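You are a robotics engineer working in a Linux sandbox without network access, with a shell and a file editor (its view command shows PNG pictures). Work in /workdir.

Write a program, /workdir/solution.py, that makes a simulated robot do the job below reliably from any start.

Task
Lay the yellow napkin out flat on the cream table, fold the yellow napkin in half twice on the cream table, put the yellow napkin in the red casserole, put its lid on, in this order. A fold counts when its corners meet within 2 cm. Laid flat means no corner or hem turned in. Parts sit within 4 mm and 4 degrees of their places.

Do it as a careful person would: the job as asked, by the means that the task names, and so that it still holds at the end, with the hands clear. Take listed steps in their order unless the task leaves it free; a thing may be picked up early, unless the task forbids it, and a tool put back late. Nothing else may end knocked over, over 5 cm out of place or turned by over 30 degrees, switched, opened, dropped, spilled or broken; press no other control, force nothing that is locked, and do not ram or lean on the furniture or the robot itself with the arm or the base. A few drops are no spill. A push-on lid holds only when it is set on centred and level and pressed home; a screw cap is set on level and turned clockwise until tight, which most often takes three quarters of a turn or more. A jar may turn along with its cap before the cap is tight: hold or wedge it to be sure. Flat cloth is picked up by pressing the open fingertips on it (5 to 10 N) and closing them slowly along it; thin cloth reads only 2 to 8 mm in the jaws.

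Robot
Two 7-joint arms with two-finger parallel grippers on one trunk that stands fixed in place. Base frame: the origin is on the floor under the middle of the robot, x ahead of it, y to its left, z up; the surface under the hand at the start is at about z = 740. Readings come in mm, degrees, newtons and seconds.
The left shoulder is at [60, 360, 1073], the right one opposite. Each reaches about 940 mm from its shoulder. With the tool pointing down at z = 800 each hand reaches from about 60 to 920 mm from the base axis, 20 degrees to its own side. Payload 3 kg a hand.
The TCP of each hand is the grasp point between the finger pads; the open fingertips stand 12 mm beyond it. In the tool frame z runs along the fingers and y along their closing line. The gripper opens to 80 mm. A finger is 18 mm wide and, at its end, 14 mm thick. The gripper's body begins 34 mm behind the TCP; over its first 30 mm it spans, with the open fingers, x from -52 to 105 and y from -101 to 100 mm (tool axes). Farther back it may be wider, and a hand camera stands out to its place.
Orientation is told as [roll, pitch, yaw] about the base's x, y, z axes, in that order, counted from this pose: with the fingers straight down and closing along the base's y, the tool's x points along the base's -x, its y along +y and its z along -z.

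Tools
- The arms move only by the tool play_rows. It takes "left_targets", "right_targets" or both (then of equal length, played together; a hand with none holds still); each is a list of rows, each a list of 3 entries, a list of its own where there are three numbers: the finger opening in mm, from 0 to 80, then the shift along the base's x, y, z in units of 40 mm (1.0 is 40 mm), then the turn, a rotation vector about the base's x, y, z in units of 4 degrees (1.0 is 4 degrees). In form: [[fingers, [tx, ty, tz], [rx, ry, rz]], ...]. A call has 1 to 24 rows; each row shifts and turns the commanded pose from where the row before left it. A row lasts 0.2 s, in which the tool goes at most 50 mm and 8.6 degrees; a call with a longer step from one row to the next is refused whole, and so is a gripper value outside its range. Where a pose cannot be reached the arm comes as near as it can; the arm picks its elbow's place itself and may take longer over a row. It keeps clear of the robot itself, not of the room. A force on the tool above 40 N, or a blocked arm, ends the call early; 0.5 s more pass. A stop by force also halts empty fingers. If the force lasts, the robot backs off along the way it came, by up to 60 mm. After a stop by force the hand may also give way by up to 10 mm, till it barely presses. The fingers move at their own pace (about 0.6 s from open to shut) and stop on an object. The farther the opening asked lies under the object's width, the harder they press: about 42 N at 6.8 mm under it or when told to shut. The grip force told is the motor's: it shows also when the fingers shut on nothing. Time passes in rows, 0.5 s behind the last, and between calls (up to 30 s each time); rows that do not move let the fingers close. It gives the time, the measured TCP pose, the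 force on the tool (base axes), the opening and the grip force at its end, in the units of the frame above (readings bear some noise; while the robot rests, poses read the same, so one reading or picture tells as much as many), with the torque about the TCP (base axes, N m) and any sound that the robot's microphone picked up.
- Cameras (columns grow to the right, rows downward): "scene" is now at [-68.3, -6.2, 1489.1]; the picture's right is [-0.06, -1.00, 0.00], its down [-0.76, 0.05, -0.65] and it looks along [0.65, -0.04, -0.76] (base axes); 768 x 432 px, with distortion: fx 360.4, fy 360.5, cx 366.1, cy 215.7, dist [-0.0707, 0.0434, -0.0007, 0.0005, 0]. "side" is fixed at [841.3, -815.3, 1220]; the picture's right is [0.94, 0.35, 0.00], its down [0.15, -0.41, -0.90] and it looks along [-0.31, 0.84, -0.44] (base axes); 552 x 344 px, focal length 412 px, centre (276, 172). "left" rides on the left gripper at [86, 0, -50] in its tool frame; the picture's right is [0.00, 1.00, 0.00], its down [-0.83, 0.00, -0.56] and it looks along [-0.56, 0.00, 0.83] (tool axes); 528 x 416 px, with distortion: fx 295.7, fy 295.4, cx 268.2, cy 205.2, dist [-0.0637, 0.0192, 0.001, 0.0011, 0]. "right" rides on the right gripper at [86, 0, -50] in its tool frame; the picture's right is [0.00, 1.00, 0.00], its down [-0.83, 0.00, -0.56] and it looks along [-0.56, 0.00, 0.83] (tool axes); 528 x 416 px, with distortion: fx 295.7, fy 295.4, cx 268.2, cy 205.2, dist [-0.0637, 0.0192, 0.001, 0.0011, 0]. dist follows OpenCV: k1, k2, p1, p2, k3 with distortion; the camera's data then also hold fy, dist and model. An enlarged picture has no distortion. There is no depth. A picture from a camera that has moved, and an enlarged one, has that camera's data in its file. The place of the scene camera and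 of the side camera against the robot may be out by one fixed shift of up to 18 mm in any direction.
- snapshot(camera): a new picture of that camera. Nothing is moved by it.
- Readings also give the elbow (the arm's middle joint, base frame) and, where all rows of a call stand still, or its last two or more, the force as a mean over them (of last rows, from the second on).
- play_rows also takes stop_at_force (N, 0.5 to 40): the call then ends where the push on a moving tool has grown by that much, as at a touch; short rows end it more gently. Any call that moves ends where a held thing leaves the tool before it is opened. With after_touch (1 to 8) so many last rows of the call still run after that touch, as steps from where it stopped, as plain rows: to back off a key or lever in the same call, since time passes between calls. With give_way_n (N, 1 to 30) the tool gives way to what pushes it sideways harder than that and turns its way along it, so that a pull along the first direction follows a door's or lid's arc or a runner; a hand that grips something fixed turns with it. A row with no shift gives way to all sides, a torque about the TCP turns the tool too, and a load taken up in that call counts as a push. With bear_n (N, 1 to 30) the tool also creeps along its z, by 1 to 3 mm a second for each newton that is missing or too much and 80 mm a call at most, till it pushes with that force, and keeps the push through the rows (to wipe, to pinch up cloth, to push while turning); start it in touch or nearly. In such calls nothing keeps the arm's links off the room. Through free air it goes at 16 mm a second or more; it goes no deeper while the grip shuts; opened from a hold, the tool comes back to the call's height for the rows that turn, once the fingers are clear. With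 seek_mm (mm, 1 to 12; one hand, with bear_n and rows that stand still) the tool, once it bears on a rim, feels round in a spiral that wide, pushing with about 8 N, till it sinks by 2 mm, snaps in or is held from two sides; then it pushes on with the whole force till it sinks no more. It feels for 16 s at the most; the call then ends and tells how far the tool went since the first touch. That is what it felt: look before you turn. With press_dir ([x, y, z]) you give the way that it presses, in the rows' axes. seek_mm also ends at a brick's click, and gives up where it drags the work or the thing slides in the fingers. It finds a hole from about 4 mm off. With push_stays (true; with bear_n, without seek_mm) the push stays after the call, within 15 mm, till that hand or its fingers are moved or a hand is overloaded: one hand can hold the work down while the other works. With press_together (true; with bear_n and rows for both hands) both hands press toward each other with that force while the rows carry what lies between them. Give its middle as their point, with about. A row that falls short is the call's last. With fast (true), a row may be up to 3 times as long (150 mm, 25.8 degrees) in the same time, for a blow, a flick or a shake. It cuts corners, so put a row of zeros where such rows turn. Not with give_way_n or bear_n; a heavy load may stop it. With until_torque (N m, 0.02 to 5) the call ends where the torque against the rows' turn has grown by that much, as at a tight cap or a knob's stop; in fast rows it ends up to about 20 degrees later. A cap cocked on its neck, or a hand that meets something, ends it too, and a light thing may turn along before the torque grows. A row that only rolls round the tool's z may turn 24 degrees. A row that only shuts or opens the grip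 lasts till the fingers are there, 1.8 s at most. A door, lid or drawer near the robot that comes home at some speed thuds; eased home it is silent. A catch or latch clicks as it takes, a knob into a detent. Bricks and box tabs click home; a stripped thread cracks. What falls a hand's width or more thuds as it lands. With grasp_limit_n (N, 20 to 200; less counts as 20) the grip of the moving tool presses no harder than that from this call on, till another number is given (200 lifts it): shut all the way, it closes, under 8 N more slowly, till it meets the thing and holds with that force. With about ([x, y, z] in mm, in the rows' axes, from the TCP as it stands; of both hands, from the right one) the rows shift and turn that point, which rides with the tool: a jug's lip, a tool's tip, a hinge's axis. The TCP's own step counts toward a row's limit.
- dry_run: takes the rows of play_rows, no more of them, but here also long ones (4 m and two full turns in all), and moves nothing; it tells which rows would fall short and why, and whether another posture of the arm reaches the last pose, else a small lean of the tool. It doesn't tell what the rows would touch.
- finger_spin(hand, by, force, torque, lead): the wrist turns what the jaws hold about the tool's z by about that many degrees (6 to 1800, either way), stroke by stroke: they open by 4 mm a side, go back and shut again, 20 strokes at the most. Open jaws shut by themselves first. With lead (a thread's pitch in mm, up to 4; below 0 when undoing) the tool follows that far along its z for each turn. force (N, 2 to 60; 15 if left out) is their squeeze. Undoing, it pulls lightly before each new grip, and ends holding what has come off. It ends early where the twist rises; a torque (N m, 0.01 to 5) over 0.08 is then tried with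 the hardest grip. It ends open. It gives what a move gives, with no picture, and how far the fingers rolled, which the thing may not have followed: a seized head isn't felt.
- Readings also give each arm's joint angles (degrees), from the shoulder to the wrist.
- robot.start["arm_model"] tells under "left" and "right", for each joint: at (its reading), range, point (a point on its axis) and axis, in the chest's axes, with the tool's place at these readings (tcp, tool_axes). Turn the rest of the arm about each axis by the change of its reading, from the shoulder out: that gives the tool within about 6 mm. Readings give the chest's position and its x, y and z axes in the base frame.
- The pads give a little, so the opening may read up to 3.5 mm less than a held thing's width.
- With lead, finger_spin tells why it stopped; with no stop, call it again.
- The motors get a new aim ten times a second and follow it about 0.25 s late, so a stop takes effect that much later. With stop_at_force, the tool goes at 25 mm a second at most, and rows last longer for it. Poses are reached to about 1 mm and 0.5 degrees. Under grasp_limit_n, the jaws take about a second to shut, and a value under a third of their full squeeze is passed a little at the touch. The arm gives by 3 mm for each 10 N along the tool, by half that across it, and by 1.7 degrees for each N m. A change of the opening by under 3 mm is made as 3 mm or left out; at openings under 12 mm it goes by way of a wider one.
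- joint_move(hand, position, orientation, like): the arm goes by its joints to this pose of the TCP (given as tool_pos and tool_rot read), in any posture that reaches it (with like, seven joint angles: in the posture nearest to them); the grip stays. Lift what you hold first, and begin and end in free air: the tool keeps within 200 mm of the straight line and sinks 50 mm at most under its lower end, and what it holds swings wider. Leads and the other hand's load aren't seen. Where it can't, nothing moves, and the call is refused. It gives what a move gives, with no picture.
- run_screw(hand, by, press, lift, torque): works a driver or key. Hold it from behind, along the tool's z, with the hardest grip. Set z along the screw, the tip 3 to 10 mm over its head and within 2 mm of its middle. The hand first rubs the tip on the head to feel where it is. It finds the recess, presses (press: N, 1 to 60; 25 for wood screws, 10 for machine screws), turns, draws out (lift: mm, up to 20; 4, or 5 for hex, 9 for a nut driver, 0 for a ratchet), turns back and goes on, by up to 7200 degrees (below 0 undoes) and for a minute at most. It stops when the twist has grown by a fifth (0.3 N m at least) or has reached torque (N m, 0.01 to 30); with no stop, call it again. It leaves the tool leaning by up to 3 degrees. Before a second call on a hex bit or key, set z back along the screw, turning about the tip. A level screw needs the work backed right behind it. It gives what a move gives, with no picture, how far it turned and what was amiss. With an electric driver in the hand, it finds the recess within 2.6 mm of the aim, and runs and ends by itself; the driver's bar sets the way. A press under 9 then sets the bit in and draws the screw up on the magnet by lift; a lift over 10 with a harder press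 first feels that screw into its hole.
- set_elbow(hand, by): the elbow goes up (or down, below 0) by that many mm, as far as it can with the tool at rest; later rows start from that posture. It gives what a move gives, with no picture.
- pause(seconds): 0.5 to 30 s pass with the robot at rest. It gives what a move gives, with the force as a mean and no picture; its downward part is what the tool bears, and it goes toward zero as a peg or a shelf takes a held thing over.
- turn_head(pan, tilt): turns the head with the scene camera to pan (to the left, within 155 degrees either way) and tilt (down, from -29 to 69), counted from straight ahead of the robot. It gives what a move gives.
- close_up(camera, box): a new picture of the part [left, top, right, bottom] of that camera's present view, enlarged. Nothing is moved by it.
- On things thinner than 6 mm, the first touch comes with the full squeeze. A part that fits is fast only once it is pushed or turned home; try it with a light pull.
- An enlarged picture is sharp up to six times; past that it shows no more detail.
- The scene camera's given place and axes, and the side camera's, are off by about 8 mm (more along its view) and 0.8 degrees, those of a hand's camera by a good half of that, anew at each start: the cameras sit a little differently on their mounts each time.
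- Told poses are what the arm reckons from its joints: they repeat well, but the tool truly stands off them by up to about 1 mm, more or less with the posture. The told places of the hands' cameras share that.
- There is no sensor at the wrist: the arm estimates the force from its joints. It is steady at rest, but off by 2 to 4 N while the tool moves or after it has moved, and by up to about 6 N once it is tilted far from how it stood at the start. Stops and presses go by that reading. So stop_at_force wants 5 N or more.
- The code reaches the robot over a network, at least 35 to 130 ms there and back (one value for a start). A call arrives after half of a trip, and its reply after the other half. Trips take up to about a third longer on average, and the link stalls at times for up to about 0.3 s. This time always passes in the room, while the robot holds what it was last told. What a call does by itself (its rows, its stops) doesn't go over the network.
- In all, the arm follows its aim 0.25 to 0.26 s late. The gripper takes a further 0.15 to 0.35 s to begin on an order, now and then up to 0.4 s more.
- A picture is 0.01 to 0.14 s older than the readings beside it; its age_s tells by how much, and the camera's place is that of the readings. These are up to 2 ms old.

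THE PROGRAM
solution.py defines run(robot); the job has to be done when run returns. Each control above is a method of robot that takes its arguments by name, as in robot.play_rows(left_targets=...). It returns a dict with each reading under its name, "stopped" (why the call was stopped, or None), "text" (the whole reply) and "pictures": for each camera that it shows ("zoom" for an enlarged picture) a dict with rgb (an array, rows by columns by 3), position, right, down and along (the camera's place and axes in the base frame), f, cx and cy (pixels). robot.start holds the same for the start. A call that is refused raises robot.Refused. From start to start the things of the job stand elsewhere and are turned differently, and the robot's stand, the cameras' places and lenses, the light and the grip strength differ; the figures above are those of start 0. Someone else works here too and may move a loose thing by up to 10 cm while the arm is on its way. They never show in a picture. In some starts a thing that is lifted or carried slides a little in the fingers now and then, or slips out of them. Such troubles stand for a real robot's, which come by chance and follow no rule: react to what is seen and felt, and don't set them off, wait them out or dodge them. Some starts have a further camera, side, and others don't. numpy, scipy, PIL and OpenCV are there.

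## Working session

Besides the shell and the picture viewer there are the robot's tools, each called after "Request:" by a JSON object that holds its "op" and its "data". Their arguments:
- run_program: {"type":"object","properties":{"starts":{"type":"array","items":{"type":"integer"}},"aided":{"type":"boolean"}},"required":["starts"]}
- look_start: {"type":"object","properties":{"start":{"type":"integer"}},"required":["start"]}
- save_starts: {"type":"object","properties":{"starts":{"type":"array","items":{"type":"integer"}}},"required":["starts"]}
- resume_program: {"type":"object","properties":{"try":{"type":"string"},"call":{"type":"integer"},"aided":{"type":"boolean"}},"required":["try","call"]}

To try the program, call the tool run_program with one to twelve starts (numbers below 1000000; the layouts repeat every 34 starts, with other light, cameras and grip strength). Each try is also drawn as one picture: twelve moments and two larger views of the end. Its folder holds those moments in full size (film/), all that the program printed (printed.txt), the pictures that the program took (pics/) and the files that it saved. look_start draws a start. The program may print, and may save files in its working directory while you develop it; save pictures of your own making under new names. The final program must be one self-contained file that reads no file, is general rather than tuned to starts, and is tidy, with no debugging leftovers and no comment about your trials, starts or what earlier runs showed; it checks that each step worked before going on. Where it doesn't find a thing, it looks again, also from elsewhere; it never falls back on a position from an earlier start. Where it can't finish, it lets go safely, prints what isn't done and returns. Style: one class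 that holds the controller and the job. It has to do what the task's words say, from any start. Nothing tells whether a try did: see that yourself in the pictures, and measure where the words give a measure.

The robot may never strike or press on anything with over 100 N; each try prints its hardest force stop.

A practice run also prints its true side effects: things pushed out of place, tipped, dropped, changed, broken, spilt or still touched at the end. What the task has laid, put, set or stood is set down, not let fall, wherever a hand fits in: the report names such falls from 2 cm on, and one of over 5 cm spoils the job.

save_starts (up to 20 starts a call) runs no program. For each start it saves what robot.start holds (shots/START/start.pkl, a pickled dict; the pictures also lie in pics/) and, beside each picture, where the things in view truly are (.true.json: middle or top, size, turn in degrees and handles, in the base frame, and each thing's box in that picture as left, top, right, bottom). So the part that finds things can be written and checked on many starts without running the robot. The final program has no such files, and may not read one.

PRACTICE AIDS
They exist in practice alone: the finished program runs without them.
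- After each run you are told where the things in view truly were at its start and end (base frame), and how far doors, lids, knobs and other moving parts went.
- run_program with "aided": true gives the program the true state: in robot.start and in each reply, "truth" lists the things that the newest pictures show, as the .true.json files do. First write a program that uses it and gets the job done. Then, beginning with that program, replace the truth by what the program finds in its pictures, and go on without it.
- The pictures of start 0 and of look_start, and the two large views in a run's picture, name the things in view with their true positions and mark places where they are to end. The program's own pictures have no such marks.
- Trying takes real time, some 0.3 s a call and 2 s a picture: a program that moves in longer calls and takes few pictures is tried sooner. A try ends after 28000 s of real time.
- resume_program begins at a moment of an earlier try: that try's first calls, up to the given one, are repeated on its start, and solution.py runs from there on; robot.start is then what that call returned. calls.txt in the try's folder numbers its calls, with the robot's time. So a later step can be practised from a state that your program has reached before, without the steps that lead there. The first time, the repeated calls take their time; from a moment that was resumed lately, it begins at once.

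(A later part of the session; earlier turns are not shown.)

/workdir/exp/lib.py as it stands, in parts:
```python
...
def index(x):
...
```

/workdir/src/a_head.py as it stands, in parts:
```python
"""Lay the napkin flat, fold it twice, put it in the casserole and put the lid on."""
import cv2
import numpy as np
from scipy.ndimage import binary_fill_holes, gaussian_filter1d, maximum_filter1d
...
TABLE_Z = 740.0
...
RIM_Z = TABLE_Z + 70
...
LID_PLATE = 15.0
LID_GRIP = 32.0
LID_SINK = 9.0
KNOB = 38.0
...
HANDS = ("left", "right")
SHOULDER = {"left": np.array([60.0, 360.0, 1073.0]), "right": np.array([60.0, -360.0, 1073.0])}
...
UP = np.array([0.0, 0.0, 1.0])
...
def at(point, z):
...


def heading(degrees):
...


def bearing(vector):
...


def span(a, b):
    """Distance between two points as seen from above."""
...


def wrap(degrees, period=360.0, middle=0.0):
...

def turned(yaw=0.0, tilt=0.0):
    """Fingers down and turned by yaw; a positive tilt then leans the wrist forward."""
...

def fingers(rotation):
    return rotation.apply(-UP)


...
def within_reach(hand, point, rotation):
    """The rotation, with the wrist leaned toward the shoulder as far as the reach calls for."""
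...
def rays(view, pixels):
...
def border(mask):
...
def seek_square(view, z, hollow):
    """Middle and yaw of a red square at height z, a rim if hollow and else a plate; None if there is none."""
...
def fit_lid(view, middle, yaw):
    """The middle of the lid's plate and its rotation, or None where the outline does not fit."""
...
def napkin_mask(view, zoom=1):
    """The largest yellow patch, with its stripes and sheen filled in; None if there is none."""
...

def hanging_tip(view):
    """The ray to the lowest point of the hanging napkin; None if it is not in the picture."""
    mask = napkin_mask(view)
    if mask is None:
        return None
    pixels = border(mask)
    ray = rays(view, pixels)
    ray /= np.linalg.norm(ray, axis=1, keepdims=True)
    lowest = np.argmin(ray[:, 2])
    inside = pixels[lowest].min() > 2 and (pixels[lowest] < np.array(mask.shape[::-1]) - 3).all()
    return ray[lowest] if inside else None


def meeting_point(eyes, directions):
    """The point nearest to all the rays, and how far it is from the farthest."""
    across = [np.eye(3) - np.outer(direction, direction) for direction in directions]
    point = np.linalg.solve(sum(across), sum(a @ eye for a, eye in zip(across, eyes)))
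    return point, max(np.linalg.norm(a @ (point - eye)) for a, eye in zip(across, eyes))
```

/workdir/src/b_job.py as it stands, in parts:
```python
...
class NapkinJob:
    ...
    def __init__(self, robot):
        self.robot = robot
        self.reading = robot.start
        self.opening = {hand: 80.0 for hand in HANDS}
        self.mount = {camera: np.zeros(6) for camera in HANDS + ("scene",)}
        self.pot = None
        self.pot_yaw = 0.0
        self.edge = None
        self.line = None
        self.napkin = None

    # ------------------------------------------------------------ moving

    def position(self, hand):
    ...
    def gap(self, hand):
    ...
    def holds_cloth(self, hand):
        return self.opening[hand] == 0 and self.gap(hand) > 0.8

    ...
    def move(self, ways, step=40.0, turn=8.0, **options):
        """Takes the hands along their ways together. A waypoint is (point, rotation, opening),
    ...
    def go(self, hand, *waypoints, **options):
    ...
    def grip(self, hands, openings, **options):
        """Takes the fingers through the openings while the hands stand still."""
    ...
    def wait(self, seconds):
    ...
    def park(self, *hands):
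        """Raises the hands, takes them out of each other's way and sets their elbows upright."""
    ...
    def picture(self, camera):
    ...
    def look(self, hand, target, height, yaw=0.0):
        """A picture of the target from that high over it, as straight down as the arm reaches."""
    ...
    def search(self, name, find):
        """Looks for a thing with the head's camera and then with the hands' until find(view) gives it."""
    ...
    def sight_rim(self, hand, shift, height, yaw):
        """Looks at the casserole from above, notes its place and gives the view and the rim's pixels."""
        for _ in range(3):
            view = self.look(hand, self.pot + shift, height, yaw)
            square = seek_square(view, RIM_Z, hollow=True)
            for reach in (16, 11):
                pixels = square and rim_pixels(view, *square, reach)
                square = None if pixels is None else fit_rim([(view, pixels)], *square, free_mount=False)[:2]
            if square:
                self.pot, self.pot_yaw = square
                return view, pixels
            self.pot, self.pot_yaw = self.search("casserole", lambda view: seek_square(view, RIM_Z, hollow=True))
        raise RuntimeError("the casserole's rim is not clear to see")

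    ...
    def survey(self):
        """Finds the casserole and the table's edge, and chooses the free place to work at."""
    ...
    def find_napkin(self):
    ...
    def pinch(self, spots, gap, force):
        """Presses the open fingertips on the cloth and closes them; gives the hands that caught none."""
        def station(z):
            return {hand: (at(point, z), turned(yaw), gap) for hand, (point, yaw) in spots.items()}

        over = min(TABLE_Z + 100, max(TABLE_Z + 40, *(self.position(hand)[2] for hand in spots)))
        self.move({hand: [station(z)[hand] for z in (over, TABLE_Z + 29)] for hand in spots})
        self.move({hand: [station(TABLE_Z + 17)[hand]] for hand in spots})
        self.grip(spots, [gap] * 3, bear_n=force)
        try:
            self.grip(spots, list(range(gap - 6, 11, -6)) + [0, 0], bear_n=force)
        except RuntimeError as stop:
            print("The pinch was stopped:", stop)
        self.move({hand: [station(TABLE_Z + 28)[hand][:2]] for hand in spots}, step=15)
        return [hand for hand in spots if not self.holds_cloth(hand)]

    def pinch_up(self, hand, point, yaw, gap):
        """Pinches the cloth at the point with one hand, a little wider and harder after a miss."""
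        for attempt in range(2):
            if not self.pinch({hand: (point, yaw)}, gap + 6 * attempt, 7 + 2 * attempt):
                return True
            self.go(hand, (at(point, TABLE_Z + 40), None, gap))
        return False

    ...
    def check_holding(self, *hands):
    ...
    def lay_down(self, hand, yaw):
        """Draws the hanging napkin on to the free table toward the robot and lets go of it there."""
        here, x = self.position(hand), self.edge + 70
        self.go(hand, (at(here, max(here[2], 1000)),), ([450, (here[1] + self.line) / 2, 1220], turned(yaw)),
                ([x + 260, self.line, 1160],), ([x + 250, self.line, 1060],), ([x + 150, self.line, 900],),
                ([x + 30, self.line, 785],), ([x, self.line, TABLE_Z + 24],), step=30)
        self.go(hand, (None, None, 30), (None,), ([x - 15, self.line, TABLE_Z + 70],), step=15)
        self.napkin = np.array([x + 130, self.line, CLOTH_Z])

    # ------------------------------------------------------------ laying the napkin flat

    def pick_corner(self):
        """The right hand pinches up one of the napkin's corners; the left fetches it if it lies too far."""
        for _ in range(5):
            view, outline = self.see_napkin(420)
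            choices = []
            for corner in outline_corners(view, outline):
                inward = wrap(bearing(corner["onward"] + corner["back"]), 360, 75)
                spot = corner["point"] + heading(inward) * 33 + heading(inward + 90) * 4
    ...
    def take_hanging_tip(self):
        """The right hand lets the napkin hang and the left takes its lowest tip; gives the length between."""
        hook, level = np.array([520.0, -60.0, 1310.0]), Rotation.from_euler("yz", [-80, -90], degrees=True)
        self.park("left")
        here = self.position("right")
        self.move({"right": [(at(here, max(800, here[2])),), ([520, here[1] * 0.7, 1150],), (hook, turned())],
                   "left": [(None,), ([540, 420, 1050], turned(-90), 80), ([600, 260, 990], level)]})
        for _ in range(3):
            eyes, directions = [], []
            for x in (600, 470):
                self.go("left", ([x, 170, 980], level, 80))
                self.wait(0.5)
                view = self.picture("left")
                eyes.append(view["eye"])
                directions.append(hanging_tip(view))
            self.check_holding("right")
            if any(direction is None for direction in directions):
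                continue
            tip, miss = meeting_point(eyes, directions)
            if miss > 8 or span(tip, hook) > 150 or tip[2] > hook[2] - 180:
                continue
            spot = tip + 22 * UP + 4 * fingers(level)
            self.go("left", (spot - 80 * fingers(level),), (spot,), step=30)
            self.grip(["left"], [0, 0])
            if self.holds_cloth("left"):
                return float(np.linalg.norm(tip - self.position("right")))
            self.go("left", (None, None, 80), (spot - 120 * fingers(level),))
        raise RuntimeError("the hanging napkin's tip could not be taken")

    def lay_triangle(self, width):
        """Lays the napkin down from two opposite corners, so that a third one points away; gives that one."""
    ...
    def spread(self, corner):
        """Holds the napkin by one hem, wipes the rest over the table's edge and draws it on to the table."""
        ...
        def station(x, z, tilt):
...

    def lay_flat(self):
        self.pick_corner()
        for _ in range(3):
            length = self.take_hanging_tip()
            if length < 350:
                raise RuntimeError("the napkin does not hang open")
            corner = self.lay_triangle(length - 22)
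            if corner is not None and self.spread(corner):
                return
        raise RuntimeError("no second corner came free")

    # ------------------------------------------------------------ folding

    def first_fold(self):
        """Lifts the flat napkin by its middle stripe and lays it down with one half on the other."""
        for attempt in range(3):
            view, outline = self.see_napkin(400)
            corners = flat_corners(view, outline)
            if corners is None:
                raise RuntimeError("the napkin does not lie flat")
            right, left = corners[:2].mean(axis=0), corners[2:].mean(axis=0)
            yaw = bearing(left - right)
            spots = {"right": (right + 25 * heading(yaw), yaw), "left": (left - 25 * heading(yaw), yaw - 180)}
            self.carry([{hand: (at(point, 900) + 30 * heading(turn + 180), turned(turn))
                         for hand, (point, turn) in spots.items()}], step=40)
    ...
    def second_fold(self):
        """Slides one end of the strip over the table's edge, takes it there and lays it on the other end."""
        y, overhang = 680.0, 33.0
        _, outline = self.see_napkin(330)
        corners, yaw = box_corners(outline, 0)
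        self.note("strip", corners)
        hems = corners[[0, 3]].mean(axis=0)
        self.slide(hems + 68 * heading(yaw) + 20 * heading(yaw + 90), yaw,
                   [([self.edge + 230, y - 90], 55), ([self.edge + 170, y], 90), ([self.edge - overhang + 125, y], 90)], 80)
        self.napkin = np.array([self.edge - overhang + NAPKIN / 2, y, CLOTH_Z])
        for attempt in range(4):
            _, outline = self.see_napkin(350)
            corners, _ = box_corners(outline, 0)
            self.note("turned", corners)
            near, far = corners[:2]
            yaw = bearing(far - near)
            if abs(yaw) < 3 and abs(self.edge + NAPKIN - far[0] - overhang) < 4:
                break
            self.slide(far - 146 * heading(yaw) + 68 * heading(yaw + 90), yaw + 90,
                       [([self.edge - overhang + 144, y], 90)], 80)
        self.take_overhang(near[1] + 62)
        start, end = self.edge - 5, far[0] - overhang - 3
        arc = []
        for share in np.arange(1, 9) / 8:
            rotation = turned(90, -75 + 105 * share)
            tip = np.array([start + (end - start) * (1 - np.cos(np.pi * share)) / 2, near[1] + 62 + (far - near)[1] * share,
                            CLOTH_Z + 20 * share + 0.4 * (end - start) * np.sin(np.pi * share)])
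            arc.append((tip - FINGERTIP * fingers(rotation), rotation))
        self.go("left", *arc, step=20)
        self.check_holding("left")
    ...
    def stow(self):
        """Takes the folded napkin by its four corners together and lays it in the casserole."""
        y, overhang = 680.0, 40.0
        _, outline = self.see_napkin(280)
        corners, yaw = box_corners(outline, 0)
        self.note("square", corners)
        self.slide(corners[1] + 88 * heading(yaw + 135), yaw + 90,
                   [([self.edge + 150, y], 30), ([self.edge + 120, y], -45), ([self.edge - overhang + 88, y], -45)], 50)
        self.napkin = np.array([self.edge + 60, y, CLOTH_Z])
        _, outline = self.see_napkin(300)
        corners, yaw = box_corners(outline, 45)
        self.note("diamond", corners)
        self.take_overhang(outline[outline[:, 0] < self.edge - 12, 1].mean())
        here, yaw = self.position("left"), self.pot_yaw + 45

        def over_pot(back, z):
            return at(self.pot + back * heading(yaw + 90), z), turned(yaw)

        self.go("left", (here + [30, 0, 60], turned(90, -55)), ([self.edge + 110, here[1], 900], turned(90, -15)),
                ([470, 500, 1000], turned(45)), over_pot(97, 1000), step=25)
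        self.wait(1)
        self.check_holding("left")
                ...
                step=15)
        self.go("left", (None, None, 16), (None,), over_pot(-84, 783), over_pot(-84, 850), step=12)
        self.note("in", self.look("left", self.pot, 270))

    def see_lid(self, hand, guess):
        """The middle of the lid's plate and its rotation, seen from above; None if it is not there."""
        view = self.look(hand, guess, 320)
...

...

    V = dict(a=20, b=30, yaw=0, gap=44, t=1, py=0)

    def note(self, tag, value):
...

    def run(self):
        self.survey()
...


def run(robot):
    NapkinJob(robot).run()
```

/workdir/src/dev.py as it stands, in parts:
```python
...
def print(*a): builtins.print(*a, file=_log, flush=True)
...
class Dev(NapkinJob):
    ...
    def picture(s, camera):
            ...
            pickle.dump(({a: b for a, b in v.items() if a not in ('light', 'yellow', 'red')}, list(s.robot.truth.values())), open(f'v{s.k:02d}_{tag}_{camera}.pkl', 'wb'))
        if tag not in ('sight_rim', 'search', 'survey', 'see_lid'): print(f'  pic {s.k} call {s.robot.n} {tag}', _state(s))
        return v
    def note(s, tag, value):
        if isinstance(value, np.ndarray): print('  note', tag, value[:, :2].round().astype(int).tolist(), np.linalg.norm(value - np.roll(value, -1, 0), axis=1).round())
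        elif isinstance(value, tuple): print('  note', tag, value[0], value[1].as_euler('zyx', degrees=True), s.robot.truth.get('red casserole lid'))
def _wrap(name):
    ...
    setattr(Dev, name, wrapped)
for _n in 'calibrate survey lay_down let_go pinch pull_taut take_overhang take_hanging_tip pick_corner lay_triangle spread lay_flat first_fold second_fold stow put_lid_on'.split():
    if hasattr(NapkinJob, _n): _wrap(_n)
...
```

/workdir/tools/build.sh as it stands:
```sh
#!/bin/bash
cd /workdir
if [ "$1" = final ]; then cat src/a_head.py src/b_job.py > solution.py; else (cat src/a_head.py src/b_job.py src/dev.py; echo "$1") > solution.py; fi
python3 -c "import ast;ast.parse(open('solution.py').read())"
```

```bash
cd /workdir; python3 - <<'E'
s=open('src/b_job.py').read()
def rep(a,b):
    global s
    assert s.count(a)==1,(s.count(a),a)
    s=s.replace(a,b)
def between(a,b,new):
    global s
    i=s.index(a); j=s.index(b,i); s=s[:i]+new+s[j:]
rep("self.gap(hand) > 0.8","self.gap(hand) > 1.2")
between("        self.grip(spots, [gap] * 3, bear_n=force)\n","        return [hand for hand in spots if not","""        f0 = {hand: self.reading[hand + "_force"][2] for hand in spots}
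        self.grip(spots, [gap] * 3, bear_n=force)
        self.note("press", f"gap {gap} force {force} " + str({hand: (f0[hand], self.reading[hand + "_force"][2], self.position(hand)[2]) for hand in spots}))
        with suppress(RuntimeError):
            self.grip(spots, list(range(gap - 6, 11, -6)) + [0, 0], bear_n=force)
            self.move({hand: [station(TABLE_Z + 28)[hand][:2]] for hand in spots}, step=15)
""")
rep("for attempt in range(2):\n            if not self.pinch({hand: (point, yaw)}, gap + 6 * attempt, 7 + 2 * attempt):","for attempt in range(3):\n            if not self.pinch({hand: (point, yaw)}, gap + 5 * attempt, 9 + attempt):")
between("        for _ in range(3):\n            eyes, directions = [], []","            spot = tip + 22","""        for attempt in range(4):
            self.move({"right": [(None, turned(-30 * (attempt // 2)))], "left": [([610, 170, 980], level, 80)]})
            self.wait(2)
            views = []
            for x in (610, 530, 450):
                self.go("left", ([x, 170, 980],))
                views.append(self.picture("left"))
            self.check_holding("right")
            tip = hanging_tip(views, hook)
            if tip is None:
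                continue
""")
between("    def lay_flat(self):","    # ------------------------------------------------------------ folding","""    def lay_flat(self):
        self.pick_corner()
        for _ in range(3):
            length = self.take_hanging_tip()
            corner = self.lay_triangle(length - 22)
            if length < 350:
                raise RuntimeError("the napkin did not hang open")
            if corner is not None and self.spread(corner):
                return
        raise RuntimeError("no second corner came free")

""")
rep("""    # ------------------------------------------------------------ laying the napkin flat
""","""    def let_go(self):
        \"\"\"Sets down whatever cloth the hands hold and takes them clear of the table.\"\"\"
        for hand in HANDS:
            here, axis = self.position(hand), fingers(self.rotation(hand))
            over_table = here[0] > self.edge + 20
            if here[2] < TABLE_Z + 45 and over_table or not self.holds_cloth(hand):
                self.grip([hand], [max(40, self.opening[hand])] * 2)
                self.go(hand, (here - 50 * axis,))
        if all(self.holds_cloth(hand) for hand in HANDS):
            self.lay_triangle(min(span(*map(self.position, HANDS)), 240))
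        self.park(*[hand for hand in HANDS if not self.holds_cloth(hand)])
        for hand in HANDS:
            if self.holds_cloth(hand):
                self.lay_down(hand, -90 if hand == "left" else 0)

    # ------------------------------------------------------------ laying the napkin flat
""")
between("    def see_lid(self","    V = dict(","""    def see_lid(self, hand, place):
        \"\"\"The middle of the lid's plate and its rotation, seen from above; None if it is not there.\"\"\"
        view = self.look(hand, at(place, RIM_Z), 290)
        for z in (place[2], TABLE_Z + LID_PLATE, RIM_Z, TABLE_Z + 45):
            square = seek_square(view, z, hollow=False)
            pose = square and fit_lid(view, *square)
            if pose:
                return pose
        return None

    def find_lid(self):
        \"\"\"The nearer hand and the lid's pose as it sees it.\"\"\"
        for _ in range(4):
            if self.lid is None:
                self.lid = self.search("lid", lambda view: seek_square(view, TABLE_Z + LID_PLATE, hollow=False)
                                       or seek_square(view, RIM_Z, hollow=False))[0]
            hand, other = HANDS if self.lid[1] > 0 else HANDS[::-1]
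            self.park(other)
            pose = self.see_lid(hand, self.lid)
            aimed, self.lid = self.lid, pose and pose[0]
            if pose and span(aimed, self.lid) < 40:
                self.note("lid", pose)
                return hand, pose[1]
        raise RuntimeError("the lid is not clear to see")

    def move_lid(self, hand, turn, goal, goal_yaw):
        \"\"\"Takes the lid by its knob and sets it down level, with the middle of its plate at the goal.\"\"\"
        lean, yaw = lean_and_yaw(turn)
        if lean.magnitude() < np.radians(4):
            lean = Rotation.identity()
        knob = self.lid + lean.apply(UP) * LID_GRIP
        rotation = within_reach(hand, knob, lean * turned(bearing(knob - SHOULDER[hand]) / 2))
        axis = fingers(rotation)
        self.go(hand, (knob - 70 * axis, rotation, 66), (knob - 32 * axis,))
        if not self.go(hand, (knob,), step=5, stop_at_force=12):
            raise RuntimeError("the fingers did not get round the knob")
        self.grip([hand], [0, 0, 0])
        if abs(self.gap(hand) - KNOB) > 4:
            raise RuntimeError("the knob is not in the fingers")
        rotation = turned(wrap(goal_yaw - yaw, 90)) * lean.inv() * rotation
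        self.lid, seat = goal, goal + LID_GRIP * UP
        high = max(knob[2] + 20, RIM_Z + LID_PLATE + LID_GRIP + 20)
        self.go(hand, (at(knob, high), lean.inv() * self.rotation(hand)), (at(seat, high), rotation), step=25)
        self.go(hand, (seat + 16 * UP,), step=20)
        self.go(hand, (seat - 10 * UP,), step=3, stop_at_force=8)
        self.note("touch", f"{self.position(hand) - seat}")

    def put_lid_on(self):
        \"\"\"Sets the lid on until it is seen to sit level and centred in the casserole.\"\"\"
        self.lid = None
        for attempt in range(10):
            hand, turn = self.find_lid()
            lean, yaw = lean_and_yaw(turn)
            seat = at(self.pot, RIM_Z - LID_SINK + LID_PLATE)
            if span(self.lid, seat) < 3.5 and abs(self.lid[2] - seat[2]) < 4 \\
                    and abs(wrap(yaw - self.pot_yaw, 90)) < 3 and lean.magnitude() < np.radians(1.8):
                return
            try:
                self.move_lid(hand, turn, seat, self.pot_yaw)
            except RuntimeError as trouble:
                print(f"Trying the lid again: {trouble}")
            self.grip([hand], [66, 66])
            self.go(hand, (self.position(hand) - 60 * fingers(self.rotation(hand)),))
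        raise RuntimeError("the lid does not sit on the casserole")

""")
between("    def run(self):","def run(robot):","""    def do_napkin(self):
        self.find_napkin()
        for _ in range(8):
            try:
                self.lay_flat()
                self.first_fold()
                self.second_fold()
                self.stow()
                return
            except RuntimeError as trouble:
                print(f"Starting over with the napkin: {trouble}")
                self.let_go()
        raise RuntimeError("too many tries went wrong")

    def run(self):
        self.survey()
        self.do_napkin()
        self.put_lid_on()
        self.park(*HANDS)


""")
rep("""        self.note("in", self.look("left", self.pot, 270))
""","""        self.sight_rim("left", np.zeros(3), 270, 0)
        self.note("in", self.picture("left"))
""")
rep("        self.napkin = None\n\n","        self.napkin = None\n        self.lid = None\n\n")
open('src/b_job.py','w').write(s)

s=open('src/a_head.py').read()
rep('import cv2\n','from contextlib import suppress\nfrom itertools import combinations\n\nimport cv2\n')
rep("LID_GRIP = 32.0","LID_GRIP = 17.0")
rep('''def fingers(rotation):''','''def lean_and_yaw(rotation):
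    """Splits the rotation into a yaw, in degrees, and the lean that follows it."""
    lean = Rotation.from_rotvec(np.cross(UP, rotation.apply(UP)))
    return lean, bearing((lean.inv() * rotation).apply(heading(0)))


def fingers(rotation):''')
between("def hanging_tip(view):","def meeting_point",'''def lowest_ray(view):
    """The ray to the lowest point of the hanging napkin; None if it is not in the picture."""
    mask = napkin_mask(view)
    if mask is None:
        return None
    pixels = border(mask)
    ray = rays(view, pixels)
    ray /= np.linalg.norm(ray, axis=1, keepdims=True)
    lowest = np.argmin(ray[:, 2])
    inside = pixels[lowest].min() > 2 and (pixels[lowest] < np.array(mask.shape[::-1]) - 3).all()
    return ray[lowest] if inside else None


''')
s+='''

def hanging_tip(views, hook):
    """The lowest point under the hook on which all views or, as a tip seen edge-on is lost, two agree."""
    sightings = [(view["eye"], ray) for view in views if (ray := lowest_ray(view)) is not None]
    for count, tolerance in ((3, 2.5), (2, 4.0)):
        meetings = [meeting_point(*zip(*chosen)) for chosen in combinations(sightings, count)]
        tips = [tip for tip, miss in meetings if miss < tolerance and span(tip, hook) < 150 and tip[2] < hook[2] - 130]
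        if tips:
            return min(tips, key=lambda tip: tip[2])
    return None
'''
open('src/a_head.py','w').write(s)

s=open('src/dev.py').read()
rep("        elif isinstance(value, tuple)","        elif isinstance(value, str): print('  note', tag, value)\n        elif isinstance(value, tuple)")
rep("s.robot.truth.get('red casserole lid'))","{k: v for k, v in s.robot.truth.get('red casserole lid', {}).items() if k in ('centre', 'yaw', 'tilt')}, 'pot', s.pot, round(s.pot_yaw, 1), s.robot.truth.get('red casserole', {}).get('centre'))")
rep("'search', 'survey', 'see_lid'): print","'search', 'survey', 'see_lid') and not (tag == 'take_hanging_tip' and abs(v['eye'][0] - 450) > 30): print")
rep("stow put_lid_on'","stow move_lid put_lid_on'")
open('src/dev.py','w').write(s)
E
python3 --version; tools/build.sh ''
```

```text
Python 3.13.15
```

Request:
{"op": "run_program", "data": {"starts": [107,108,109,110,111,112], "aided": true}}

```text
start 107: the program ran to its end; ended at 274 s after 158 calls; force stops 1, the hardest at 52 N; side effects: chapati cloth is still touched; picture: runs/073_start107/film.png
truly, at the start (base frame, mm): yellow napkin middle [658.0, -383.0, 745.0], its own corners [[579.0, -384.0, 741.0], [490.0, -491.0, 742.0], [665.0, -319.0, 743.0], [848.0, -306.0, 751.0]], 54% lying open; cream table top [647.0, 245.0, 740.0], turned -90.0 degrees; hot box top [415.0, -120.0, 748.0], turned -90.0 degrees; red casserole lid middle [789.0, -56.0, 763.0], turned 97.0 degrees; red casserole middle [415.0, -120.0, 775.0], turned -90.0 degrees
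truly, at the end (base frame, mm): yellow napkin middle [396.0, 342.0, 829.0], its own corners [[375.0, 229.0, 915.0], [484.0, 449.0, 886.0], [369.0, 499.0, 741.0], [420.0, 227.0, 743.0]], 32% lying open; cream table top [647.0, 245.0, 740.0], turned -90.0 degrees; hot box top [415.0, -120.0, 748.0], turned -90.0 degrees; red casserole lid middle [789.0, -56.0, 763.0], turned 97.0 degrees; red casserole middle [415.0, -120.0, 775.0], turned -90.0 degrees

start 108: the program ran to its end; ended at 229 s after 114 calls; force stops 0; side effects: chapati cloth is still touched; picture: runs/073_start108/film.png
truly, at the start (base frame, mm): yellow napkin middle [674.0, -275.0, 746.0], its own corners [[599.0, -276.0, 741.0], [495.0, -367.0, 745.0], [691.0, -210.0, 753.0], [870.0, -220.0, 750.0]], 51% lying open; cream table top [647.0, 345.0, 740.0], turned -90.0 degrees; hot box top [415.0, -20.0, 748.0], turned -90.0 degrees; red casserole lid middle [753.0, 4.0, 763.0], turned -112.0 degrees; red casserole middle [415.0, -20.0, 775.0], turned -90.0 degrees
truly, at the end (base frame, mm): yellow napkin middle [412.0, 224.0, 815.0], its own corners [[408.0, 158.0, 961.0], [413.0, 191.0, 753.0], [390.0, 374.0, 752.0], [429.0, 174.0, 743.0]], 18% lying open; cream table top [647.0, 345.0, 740.0], turned -90.0 degrees; hot box top [415.0, -20.0, 748.0], turned -90.0 degrees; red casserole lid middle [753.0, 4.0, 763.0], turned -112.0 degrees; red casserole middle [415.0, -20.0, 775.0], turned -90.0 degrees

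start 109: the program ran to its end; ended at 217 s after 110 calls; force stops 1, the hardest at 47 N; side effects: chapati cloth is still touched; picture: runs/073_start109/film.png
truly, at the start (base frame, mm): yellow napkin middle [650.0, -396.0, 746.0], its own corners [[585.0, -403.0, 741.0], [476.0, -499.0, 741.0], [655.0, -334.0, 742.0], [842.0, -322.0, 748.0]], 56% lying open; cream table top [647.0, 245.0, 740.0], turned -90.0 degrees; hot box top [415.0, -120.0, 748.0], turned -90.0 degrees; red casserole lid middle [786.0, -94.0, 763.0], turned 161.0 degrees; red casserole middle [415.0, -120.0, 775.0], turned -90.0 degrees
truly, at the end (base frame, mm): yellow napkin middle [413.0, 341.0, 834.0], its own corners [[409.0, 252.0, 741.0], [385.0, 208.0, 927.0], [502.0, 468.0, 900.0], [391.0, 495.0, 742.0]], 33% lying open; cream table top [647.0, 245.0, 740.0], turned -90.0 degrees; hot box top [415.0, -120.0, 748.0], turned -90.0 degrees; red casserole lid middle [786.0, -94.0, 763.0], turned 161.0 degrees; red casserole middle [415.0, -120.0, 775.0], turned -90.0 degrees

start 110: the program ran to its end; ended at 565 s after 262 calls; force stops 0; side effects: none; picture: runs/073_start110/film.png
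truly, at the start (base frame, mm): yellow napkin middle [687.0, -239.0, 746.0], its own corners [[611.0, -233.0, 741.0], [502.0, -316.0, 742.0], [705.0, -179.0, 743.0], [886.0, -194.0, 750.0]], 54% lying open; cream table top [647.0, 395.0, 740.0], turned -90.0 degrees; hot box top [415.0, 30.0, 748.0], turned -90.0 degrees; red casserole lid middle [722.0, 110.0, 763.0], turned -121.0 degrees; red casserole middle [415.0, 30.0, 775.0], turned -90.0 degrees
truly, at the end (base frame, mm): yellow napkin middle [409.0, 52.0, 753.0], its own corners [[480.0, -26.0, 749.0], [468.0, -31.0, 755.0], [465.0, -11.0, 757.0], [464.0, -3.0, 762.0]], 28% lying open; cream table top [647.0, 395.0, 740.0], turned -90.0 degrees; hot box top [416.0, 31.0, 748.0], turned -90.0 degrees; red casserole lid middle [416.0, 32.0, 824.0], turned -91.0 degrees

start 111: the program ran to its end; ended at 588 s after 319 calls; force stops 0; side effects: chapati cloth is still touched; picture: runs/073_start111/film.png
truly, at the start (base frame, mm): yellow napkin middle [649.0, -285.0, 746.0], its own corners [[574.0, -272.0, 741.0], [458.0, -346.0, 743.0], [669.0, -223.0, 750.0], [851.0, -260.0, 750.0]], 53% lying open; cream table top [647.0, 345.0, 740.0], turned -90.0 degrees; hot box top [415.0, -20.0, 748.0], turned -90.0 degrees; red casserole lid middle [769.0, 88.0, 763.0], turned 63.0 degrees; red casserole middle [415.0, -20.0, 775.0], turned -90.0 degrees
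truly, at the end (base frame, mm): yellow napkin middle [455.0, 371.0, 932.0], its own corners [[463.0, 395.0, 741.0], [438.0, 317.0, 867.0], [459.0, 380.0, 1097.0], [490.0, 415.0, 870.0]], 13% lying open; cream table top [647.0, 345.0, 740.0], turned -90.0 degrees; hot box top [415.0, -20.0, 748.0], turned -90.0 degrees; red casserole lid middle [769.0, 88.0, 763.0], turned 63.0 degrees

start 112: the program ran to its end; ended at 742 s after 381 calls; force stops 0; side effects: chapati cloth is still touched; picture: runs/073_start112/film.png
truly, at the start (base frame, mm): yellow napkin middle [690.0, -265.0, 746.0], its own corners [[619.0, -248.0, 741.0], [498.0, -324.0, 742.0], [717.0, -207.0, 743.0], [893.0, -240.0, 749.0]], 55% lying open; cream table top [647.0, 345.0, 740.0], turned -90.0 degrees; hot box top [415.0, -20.0, 748.0], turned -90.0 degrees; red casserole lid middle [713.0, 100.0, 763.0], turned 30.0 degrees; red casserole middle [415.0, -20.0, 775.0], turned -90.0 degrees
truly, at the end (base frame, mm): yellow napkin middle [397.0, 197.0, 821.0], its own corners [[438.0, 160.0, 982.0], [439.0, 112.0, 745.0], [394.0, 375.0, 741.0], [434.0, 115.0, 772.0]], 28% lying open; cream table top [647.0, 345.0, 740.0], turned -90.0 degrees; hot box top [415.0, -20.0, 748.0], turned -90.0 degrees; red casserole lid middle [713.0, 100.0, 763.0], turned 30.0 degrees; red casserole middle [415.0, -20.0, 775.0], turned -90.0 degrees
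```

```bash
cd /workdir; for s in 107 108 109; do echo == $s; grep -vE "^(  File|    |Traceback|$)|calibrate|STATE|survey" runs/073_start$s/log.txt | sed 's/np.float64//g' | cut -c1-210; done
```

```text
== 107
  pic 12 call 25 pick_corner open 0.54 top 767 pair 184 all 403 oc [[579, -384, 741], [490, -491, 742], [665, -319, 743], [848, -306, 751]]
  note press gap 36 force 9 {'right': (3.0, 5.1, (753.6))}
pinch 30 48 [] gaps 79.9 2.2 L [ 449.5  499.9 1059.3] R [ 515.7 -472.5  763.3]
pick_corner 30 48  
  pic 15 call 39 take_hanging_tip open 0.15 top 1313 pair 227 all 353 oc [[450, -87, 1075], [531, -69, 1286], [537, -1, 1069], [523, -94, 934]]
take_hanging_tip 41 64 375.45296931848856 gaps 1.8 2.2 L [524.2 -90.6 958.1] R [ 520.1  -60.3 1311.1] q [48, 24, -17, 122, 115, 69, -145] [24, 2, 9, 81, 0, 97, 33]
  pic 16 call 46 lay_triangle open 0.74 top 772 pair 201 all 374 oc [[374, 464, 741], [347, 265, 741], [531, 446, 741], [310, 637, 741]]
lay_triangle 46 78  
  note press gap 44 force 9 {'left': (0.0, 12.9, (753.6))}
pinch 51 88 [] gaps 1.6 2.2 L [499.6 450.8 763.7] R [336.5 275.7 764.6]
pull_taut 54 94 239.21203983077444 gaps 1.6 2.2 L [ 450.6  515.6 1050. ] R [ 448.2  276.4 1050. ]
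spread 64 115 True  q [-1, 22, -15, 130, 11, 29, -115] [-2, -28, -15, 148, -8, 60, -12]
lay_flat 64 115  
  pic 17 call 66 first_fold open 0.96 top 756 pair 292 all 402 oc [[303, 269, 741], [586, 246, 741], [621, 503, 741], [334, 559, 741]]
FAIL first_fold 66 119 RuntimeError('the napkin does not lie flat')
Starting over with the napkin: the napkin does not lie flat
let_go 71 124  
  pic 18 call 73 pick_corner open 0.96 top 756 pair 292 all 402 oc [[303, 269, 741], [586, 246, 741], [621, 503, 741], [334, 559, 741]]
  note press gap 36 force 9 {'right': (-0.6, 9.8, (753.6))}
pinch 79 144 ['right'] gaps 79.9 0.0 L [ 450.1  500.4 1060. ] R [325.7 290.2 763.5]
  note press gap 41 force 10 {'right': (0.4, 11.3, (753.7))}
pinch 85 158 ['right'] gaps 79.9 0.0 L [ 450.1  500.5 1059.9] R [325.3 290.9 762.3]
  note press gap 46 force 11 {'right': (0.0, 12.7, (753.4))}
pinch 91 168 [] gaps 79.9 1.6 L [ 450.1  500.5 1059.9] R [325.8 289.9 761.9]
pick_corner 91 168  
  pic 21 call 100 take_hanging_tip open 0.12 top 1308 pair 220 all 343 oc [[514, -66, 1286], [564, -31, 1054], [503, -46, 944], [467, -127, 1080]]
take_hanging_tip 102 184 365.3904905532219 gaps 1.6 1.6 L [503.4 -43.4 968.1] R [ 520.4  -59.1 1310.6] q [48, 18, -20, 130, 111, 71, -146] [50, 2, -17, 81, 1, 97, 33]
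  pic 22 call 107 lay_triangle open 0.58 top 761 pair 243 all 367 oc [[329, 266, 741], [520, 412, 745], [332, 633, 741], [475, 437, 741]]
lay_triangle 107 198  
  pic 25 call 117 take_hanging_tip open 0.11 top 1312 pair 229 all 350 oc [[514, -66, 1286], [555, -13, 1057], [517, -14, 940], [407, -64, 1084]]
  pic 28 call 125 take_hanging_tip open 0.11 top 1312 pair 229 all 350 oc [[514, -67, 1286], [555, -14, 1057], [519, -16, 940], [407, -66, 1084]]
  pic 31 call 133 take_hanging_tip open 0.12 top 1309 pair 233 all 350 oc [[511, -63, 1286], [572, -73, 1054], [551, -50, 939], [447, 33, 1084]]
  pic 34 call 144 take_hanging_tip open 0.12 top 1310 pair 233 all 349 oc [[511, -64, 1286], [569, -71, 1054], [555, -48, 940], [442, 29, 1084]]
take_hanging_tip 146 243 371.12727807401734 gaps 1.6 1.6 L [555.4 -48.4 961.7] R [ 520.   -60.6 1310.4] q [37, 24, -12, 120, 108, 70, -144] [52, 1, -19, 81, 0, 97, 63]
  pic 35 call 151 lay_triangle open 0.5 top 764 pair 224 all 367 oc [[331, 267, 741], [501, 441, 745], [333, 634, 750], [451, 456, 741]]
lay_triangle 151 258  
  note press gap 44 force 9 {'left': (0.1, 3.6, (753.9))}
pinch 156 270 [] gaps 2.0 1.6 L [468.4 446.1 765.4] R [335.9 275.1 763.5]
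SHORT 157 ached as far as the arm can: row 5 (row 5: the arm would meet the other arm; short by 24.0 mm and 5.0 degrees) [  86.   30.  -94.  150.   48.   44. -167.] [ 77.  40. -15.  90.  12.  52.  52.]
FAIL spread 157 273 RuntimeError('a pose was out of reach')
Starting over with the napkin: a pose was out of reach
STOP 158 274 stopped in row 4 (left hand): the force on the tool passed its limit at 52 N (the readings are from after the stop); the commanded pose is now the mea
FAIL lay_triangle 158 274 RuntimeError('stopped in row 4 (left hand): the force on the tool passed its limit at 52 N (the readings are from after the stop); the commanded pose is now the
EXC 100], turned())]
RuntimeError: stopped in row 4 (left hand): the force on the tool passed its limit at 52 N (the readings are from after the stop); the commanded pose is now the measured one
== 108
  pic 12 call 25 pick_corner open 0.51 top 767 pair 179 all 403 oc [[599, -276, 741], [495, -367, 745], [691, -210, 753], [870, -220, 750]]
  note press gap 36 force 9 {'right': (1.5, 5.0, (753.4))}
pinch 30 52 [] gaps 80.0 2.2 L [ 451.   499.7 1060. ] R [ 516.6 -352.2  764.3]
pick_corner 30 52  
  pic 15 call 39 take_hanging_tip open 0.15 top 1309 pair 228 all 372 oc [[512, -6, 1068], [525, -65, 1288], [520, 7, 1059], [527, -85, 917]]
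take_hanging_tip 41 74 392.14355862132805 gaps 2.2 2.2 L [527.4 -86.  940.7] R [ 520.9  -59.7 1310.6] q [37, 26, -6, 121, 112, 67, -148] [24, 2, 9, 81, 0, 98, 33]
  pic 16 call 46 lay_triangle open 0.68 top 770 pair 215 all 387 oc [[407, 472, 741], [338, 268, 743], [529, 463, 741], [315, 654, 741]]
lay_triangle 46 89  
  note press gap 44 force 9 {'left': (-0.1, 9.3, (753.5))}
pinch 51 99 [] gaps 1.9 2.2 L [494.2 468.4 764.2] R [334.1 275.2 764.1]
pull_taut 54 105 255.5004892363222 gaps 1.9 2.2 L [ 449.9  532.5 1050.2] R [ 449.4  277.  1050.5]
spread 64 128 True  q [-10, 22, -8, 128, 6, 29, -112] [0, -29, -17, 148, -10, 60, -10]
lay_flat 64 128  
  pic 17 call 66 first_fold open 0.98 top 749 pair 291 all 410 oc [[298, 269, 742], [583, 261, 741], [595, 552, 741], [303, 557, 741]]
FAIL first_fold 66 131 RuntimeError('the napkin does not lie flat')
Starting over with the napkin: the napkin does not lie flat
let_go 71 138  
  pic 18 call 73 pick_corner open 0.98 top 749 pair 291 all 410 oc [[298, 269, 742], [583, 261, 741], [595, 552, 741], [303, 557, 741]]
  note press gap 36 force 9 {'right': (0.9, 10.1, (753.4))}
pinch 79 158 ['right'] gaps 80.0 0.0 L [ 449.6  499.6 1060.2] R [317.9 292.8 764.2]
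  note press gap 41 force 10 {'right': (1.7, 7.9, (753.6))}
pinch 85 167 [] gaps 80.0 1.6 L [ 449.7  499.6 1060.2] R [317.4 291.9 762.7]
pick_corner 85 167  
  pic 21 call 94 take_hanging_tip open 0.11 top 1308 pair 233 all 355 oc [[532, -72, 1294], [513, 3, 1074], [512, -14, 944], [478, -15, 1049]]
take_hanging_tip 96 184 368.78354438265404 gaps 1.9 1.6 L [511.6 -15.  965.9] R [ 520.2  -58.5 1310.5] q [36, 16, -12, 131, 107, 71, -147] [45, 2, -12, 81, 0, 97, 33]
  pic 22 call 101 lay_triangle open 0.49 top 761 pair 258 all 371 oc [[346, 262, 744], [465, 430, 741], [302, 630, 750], [513, 432, 745]]
lay_triangle 101 200  
  note press gap 44 force 9 {'left': (1.3, 5.4, (754.2))}
STOP 106 211 stopped in row 1 (left hand): the held thing left the tool; the commanded pose is now the measured one
pinch 106 211 ['left'] gaps 0.0 1.6 L [475.  439.5 764.8] R [334.7 274.8 763.4]
  note press gap 49 force 10 {'left': (0.2, 6.5, (754.3))}
pinch 112 224 [] gaps 3.3 1.6 L [475.2 439.7 764. ] R [335.  274.7 763.4]
SHORT 113 ached as far as the arm can: row 5 (row 5: the arm would meet the other arm; short by 25.0 mm and 5.0 degrees) [  86.   26.  -94.  150.   43.   41. -161.] [70. 38. -5. 92.  4. 50. 57.]
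FAIL spread 113 227 RuntimeError('a pose was out of reach')
Starting over with the napkin: a pose was out of reach
STOP 114 228 stopped in row 5 (left hand): the held thing left the tool; the commanded pose is now the measured one
FAIL lay_triangle 114 228 RuntimeError('stopped in row 5 (left hand): the held thing left the tool; the commanded pose is now the measured one')
EXC   "right": [([500, -90, 1220],), ([480, 40 - width / 2, 1100], turned())]
RuntimeError: stopped in row 5 (left hand): the held thing left the tool; the commanded pose is now the measured one
== 109
  pic 12 call 25 pick_corner open 0.56 top 770 pair 187 all 407 oc [[585, -403, 741], [476, -499, 741], [655, -334, 742], [842, -322, 748]]
  note press gap 36 force 9 {'right': (1.2, 7.7, (753.4))}
pinch 30 50 [] gaps 80.0 2.3 L [ 450.2  500.1 1059.4] R [ 503.7 -481.4  764.5]
pick_corner 30 50  
  pic 15 call 39 take_hanging_tip open 0.14 top 1315 pair 224 all 355 oc [[520, -1, 1071], [532, -69, 1284], [518, 14, 1074], [519, -87, 930]]
take_hanging_tip 41 70 378.19961399331777 gaps 1.8 2.3 L [519.6 -89.6 954.3] R [ 520.4  -59.9 1310.3] q [46, 24, -15, 123, 115, 68, -146] [19, 2, 14, 81, -1, 97, 33]
  pic 16 call 46 lay_triangle open 0.72 top 770 pair 197 all 373 oc [[399, 454, 741], [347, 264, 741], [540, 438, 741], [330, 636, 757]]
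lay_triangle 46 85  
  note press gap 44 force 9 {'left': (2.4, 5.3, (753.6))}
pinch 51 96 ['left'] gaps 0.0 2.3 L [507.1 445.6 764.6] R [334.4 275.2 763.9]
  note press gap 49 force 10 {'left': (2.0, 3.8, (753.5))}
pinch 57 104 [] gaps 1.6 2.4 L [506.1 445.5 763.1] R [334.7 275.1 763.7]
pull_taut 60 113 248.91157064306998 gaps 1.5 2.3 L [ 451.   526.6 1049.5] R [ 448.6  277.7 1050.2]
spread 70 136 True  q [-86, 57, 70, 123, -69, 58, -65] [-5, -28, -12, 148, -7, 60, -12]
lay_flat 70 136  
  pic 17 call 72 first_fold open 0.96 top 758 pair 292 all 404 oc [[299, 294, 741], [591, 252, 741], [631, 503, 741], [355, 580, 752]]
FAIL first_fold 72 140 RuntimeError('the napkin does not lie flat')
Starting over with the napkin: the napkin does not lie flat
let_go 78 147  
  pic 18 call 80 pick_corner open 0.96 top 758 pair 292 all 404 oc [[299, 294, 741], [591, 252, 741], [631, 503, 741], [355, 580, 752]]
  note press gap 36 force 9 {'right': (0.8, 8.2, (755.7))}
pinch 87 169 [] gaps 80.0 1.9 L [ 449.3  501.3 1059.9] R [565.5 272.4 761.4]
pick_corner 87 169  
  pic 21 call 96 take_hanging_tip open 0.18 top 1306 pair 215 all 350 oc [[534, -34, 1072], [519, -72, 1283], [535, -3, 1059], [476, -80, 936]]
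take_hanging_tip 98 187 374.6207879136775 gaps 1.6 1.9 L [476.5 -76.9 960.8] R [ 519.9  -58.8 1311.4] q [-42, 87, 80, 138, 2, -6, -96] [24, 2, 10, 80, -1, 98, 34]
  pic 22 call 103 lay_triangle open 0.77 top 770 pair 218 all 383 oc [[354, 474, 741], [334, 257, 741], [534, 436, 741], [326, 640, 742]]
lay_triangle 103 203  
  note press gap 44 force 9 {'left': (-0.5, 10.8, (753.7))}
pinch 108 214 [] gaps 2.1 1.9 L [497.9 445.3 764.2] R [334.5 273.8 763.7]
SHORT 109 ached as far as the arm can: row 5 (row 5: the arm would meet the other arm; short by 14.0 mm and 3.0 degrees) [ -98.  -14.   88.  148.   25.   35. -151.] [ 53.  39.  15.  90. -12.  52.  63.]
FAIL spread 109 215 RuntimeError('a pose was out of reach')
Starting over with the napkin: a pose was out of reach
STOP 110 217 stopped in row 4 (left hand): the force on the tool passed its limit at 47 N (the readings are from after the stop); the commanded pose is now the mea
FAIL lay_triangle 110 217 RuntimeError('stopped in row 4 (left hand): the force on the tool passed its limit at 47 N (the readings are from after the stop); the commanded pose is now the
EXC 100], turned())]
RuntimeError: stopped in row 4 (left hand): the force on the tool passed its limit at 47 N (the readings are from after the stop); the commanded pose is now the measured one
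```

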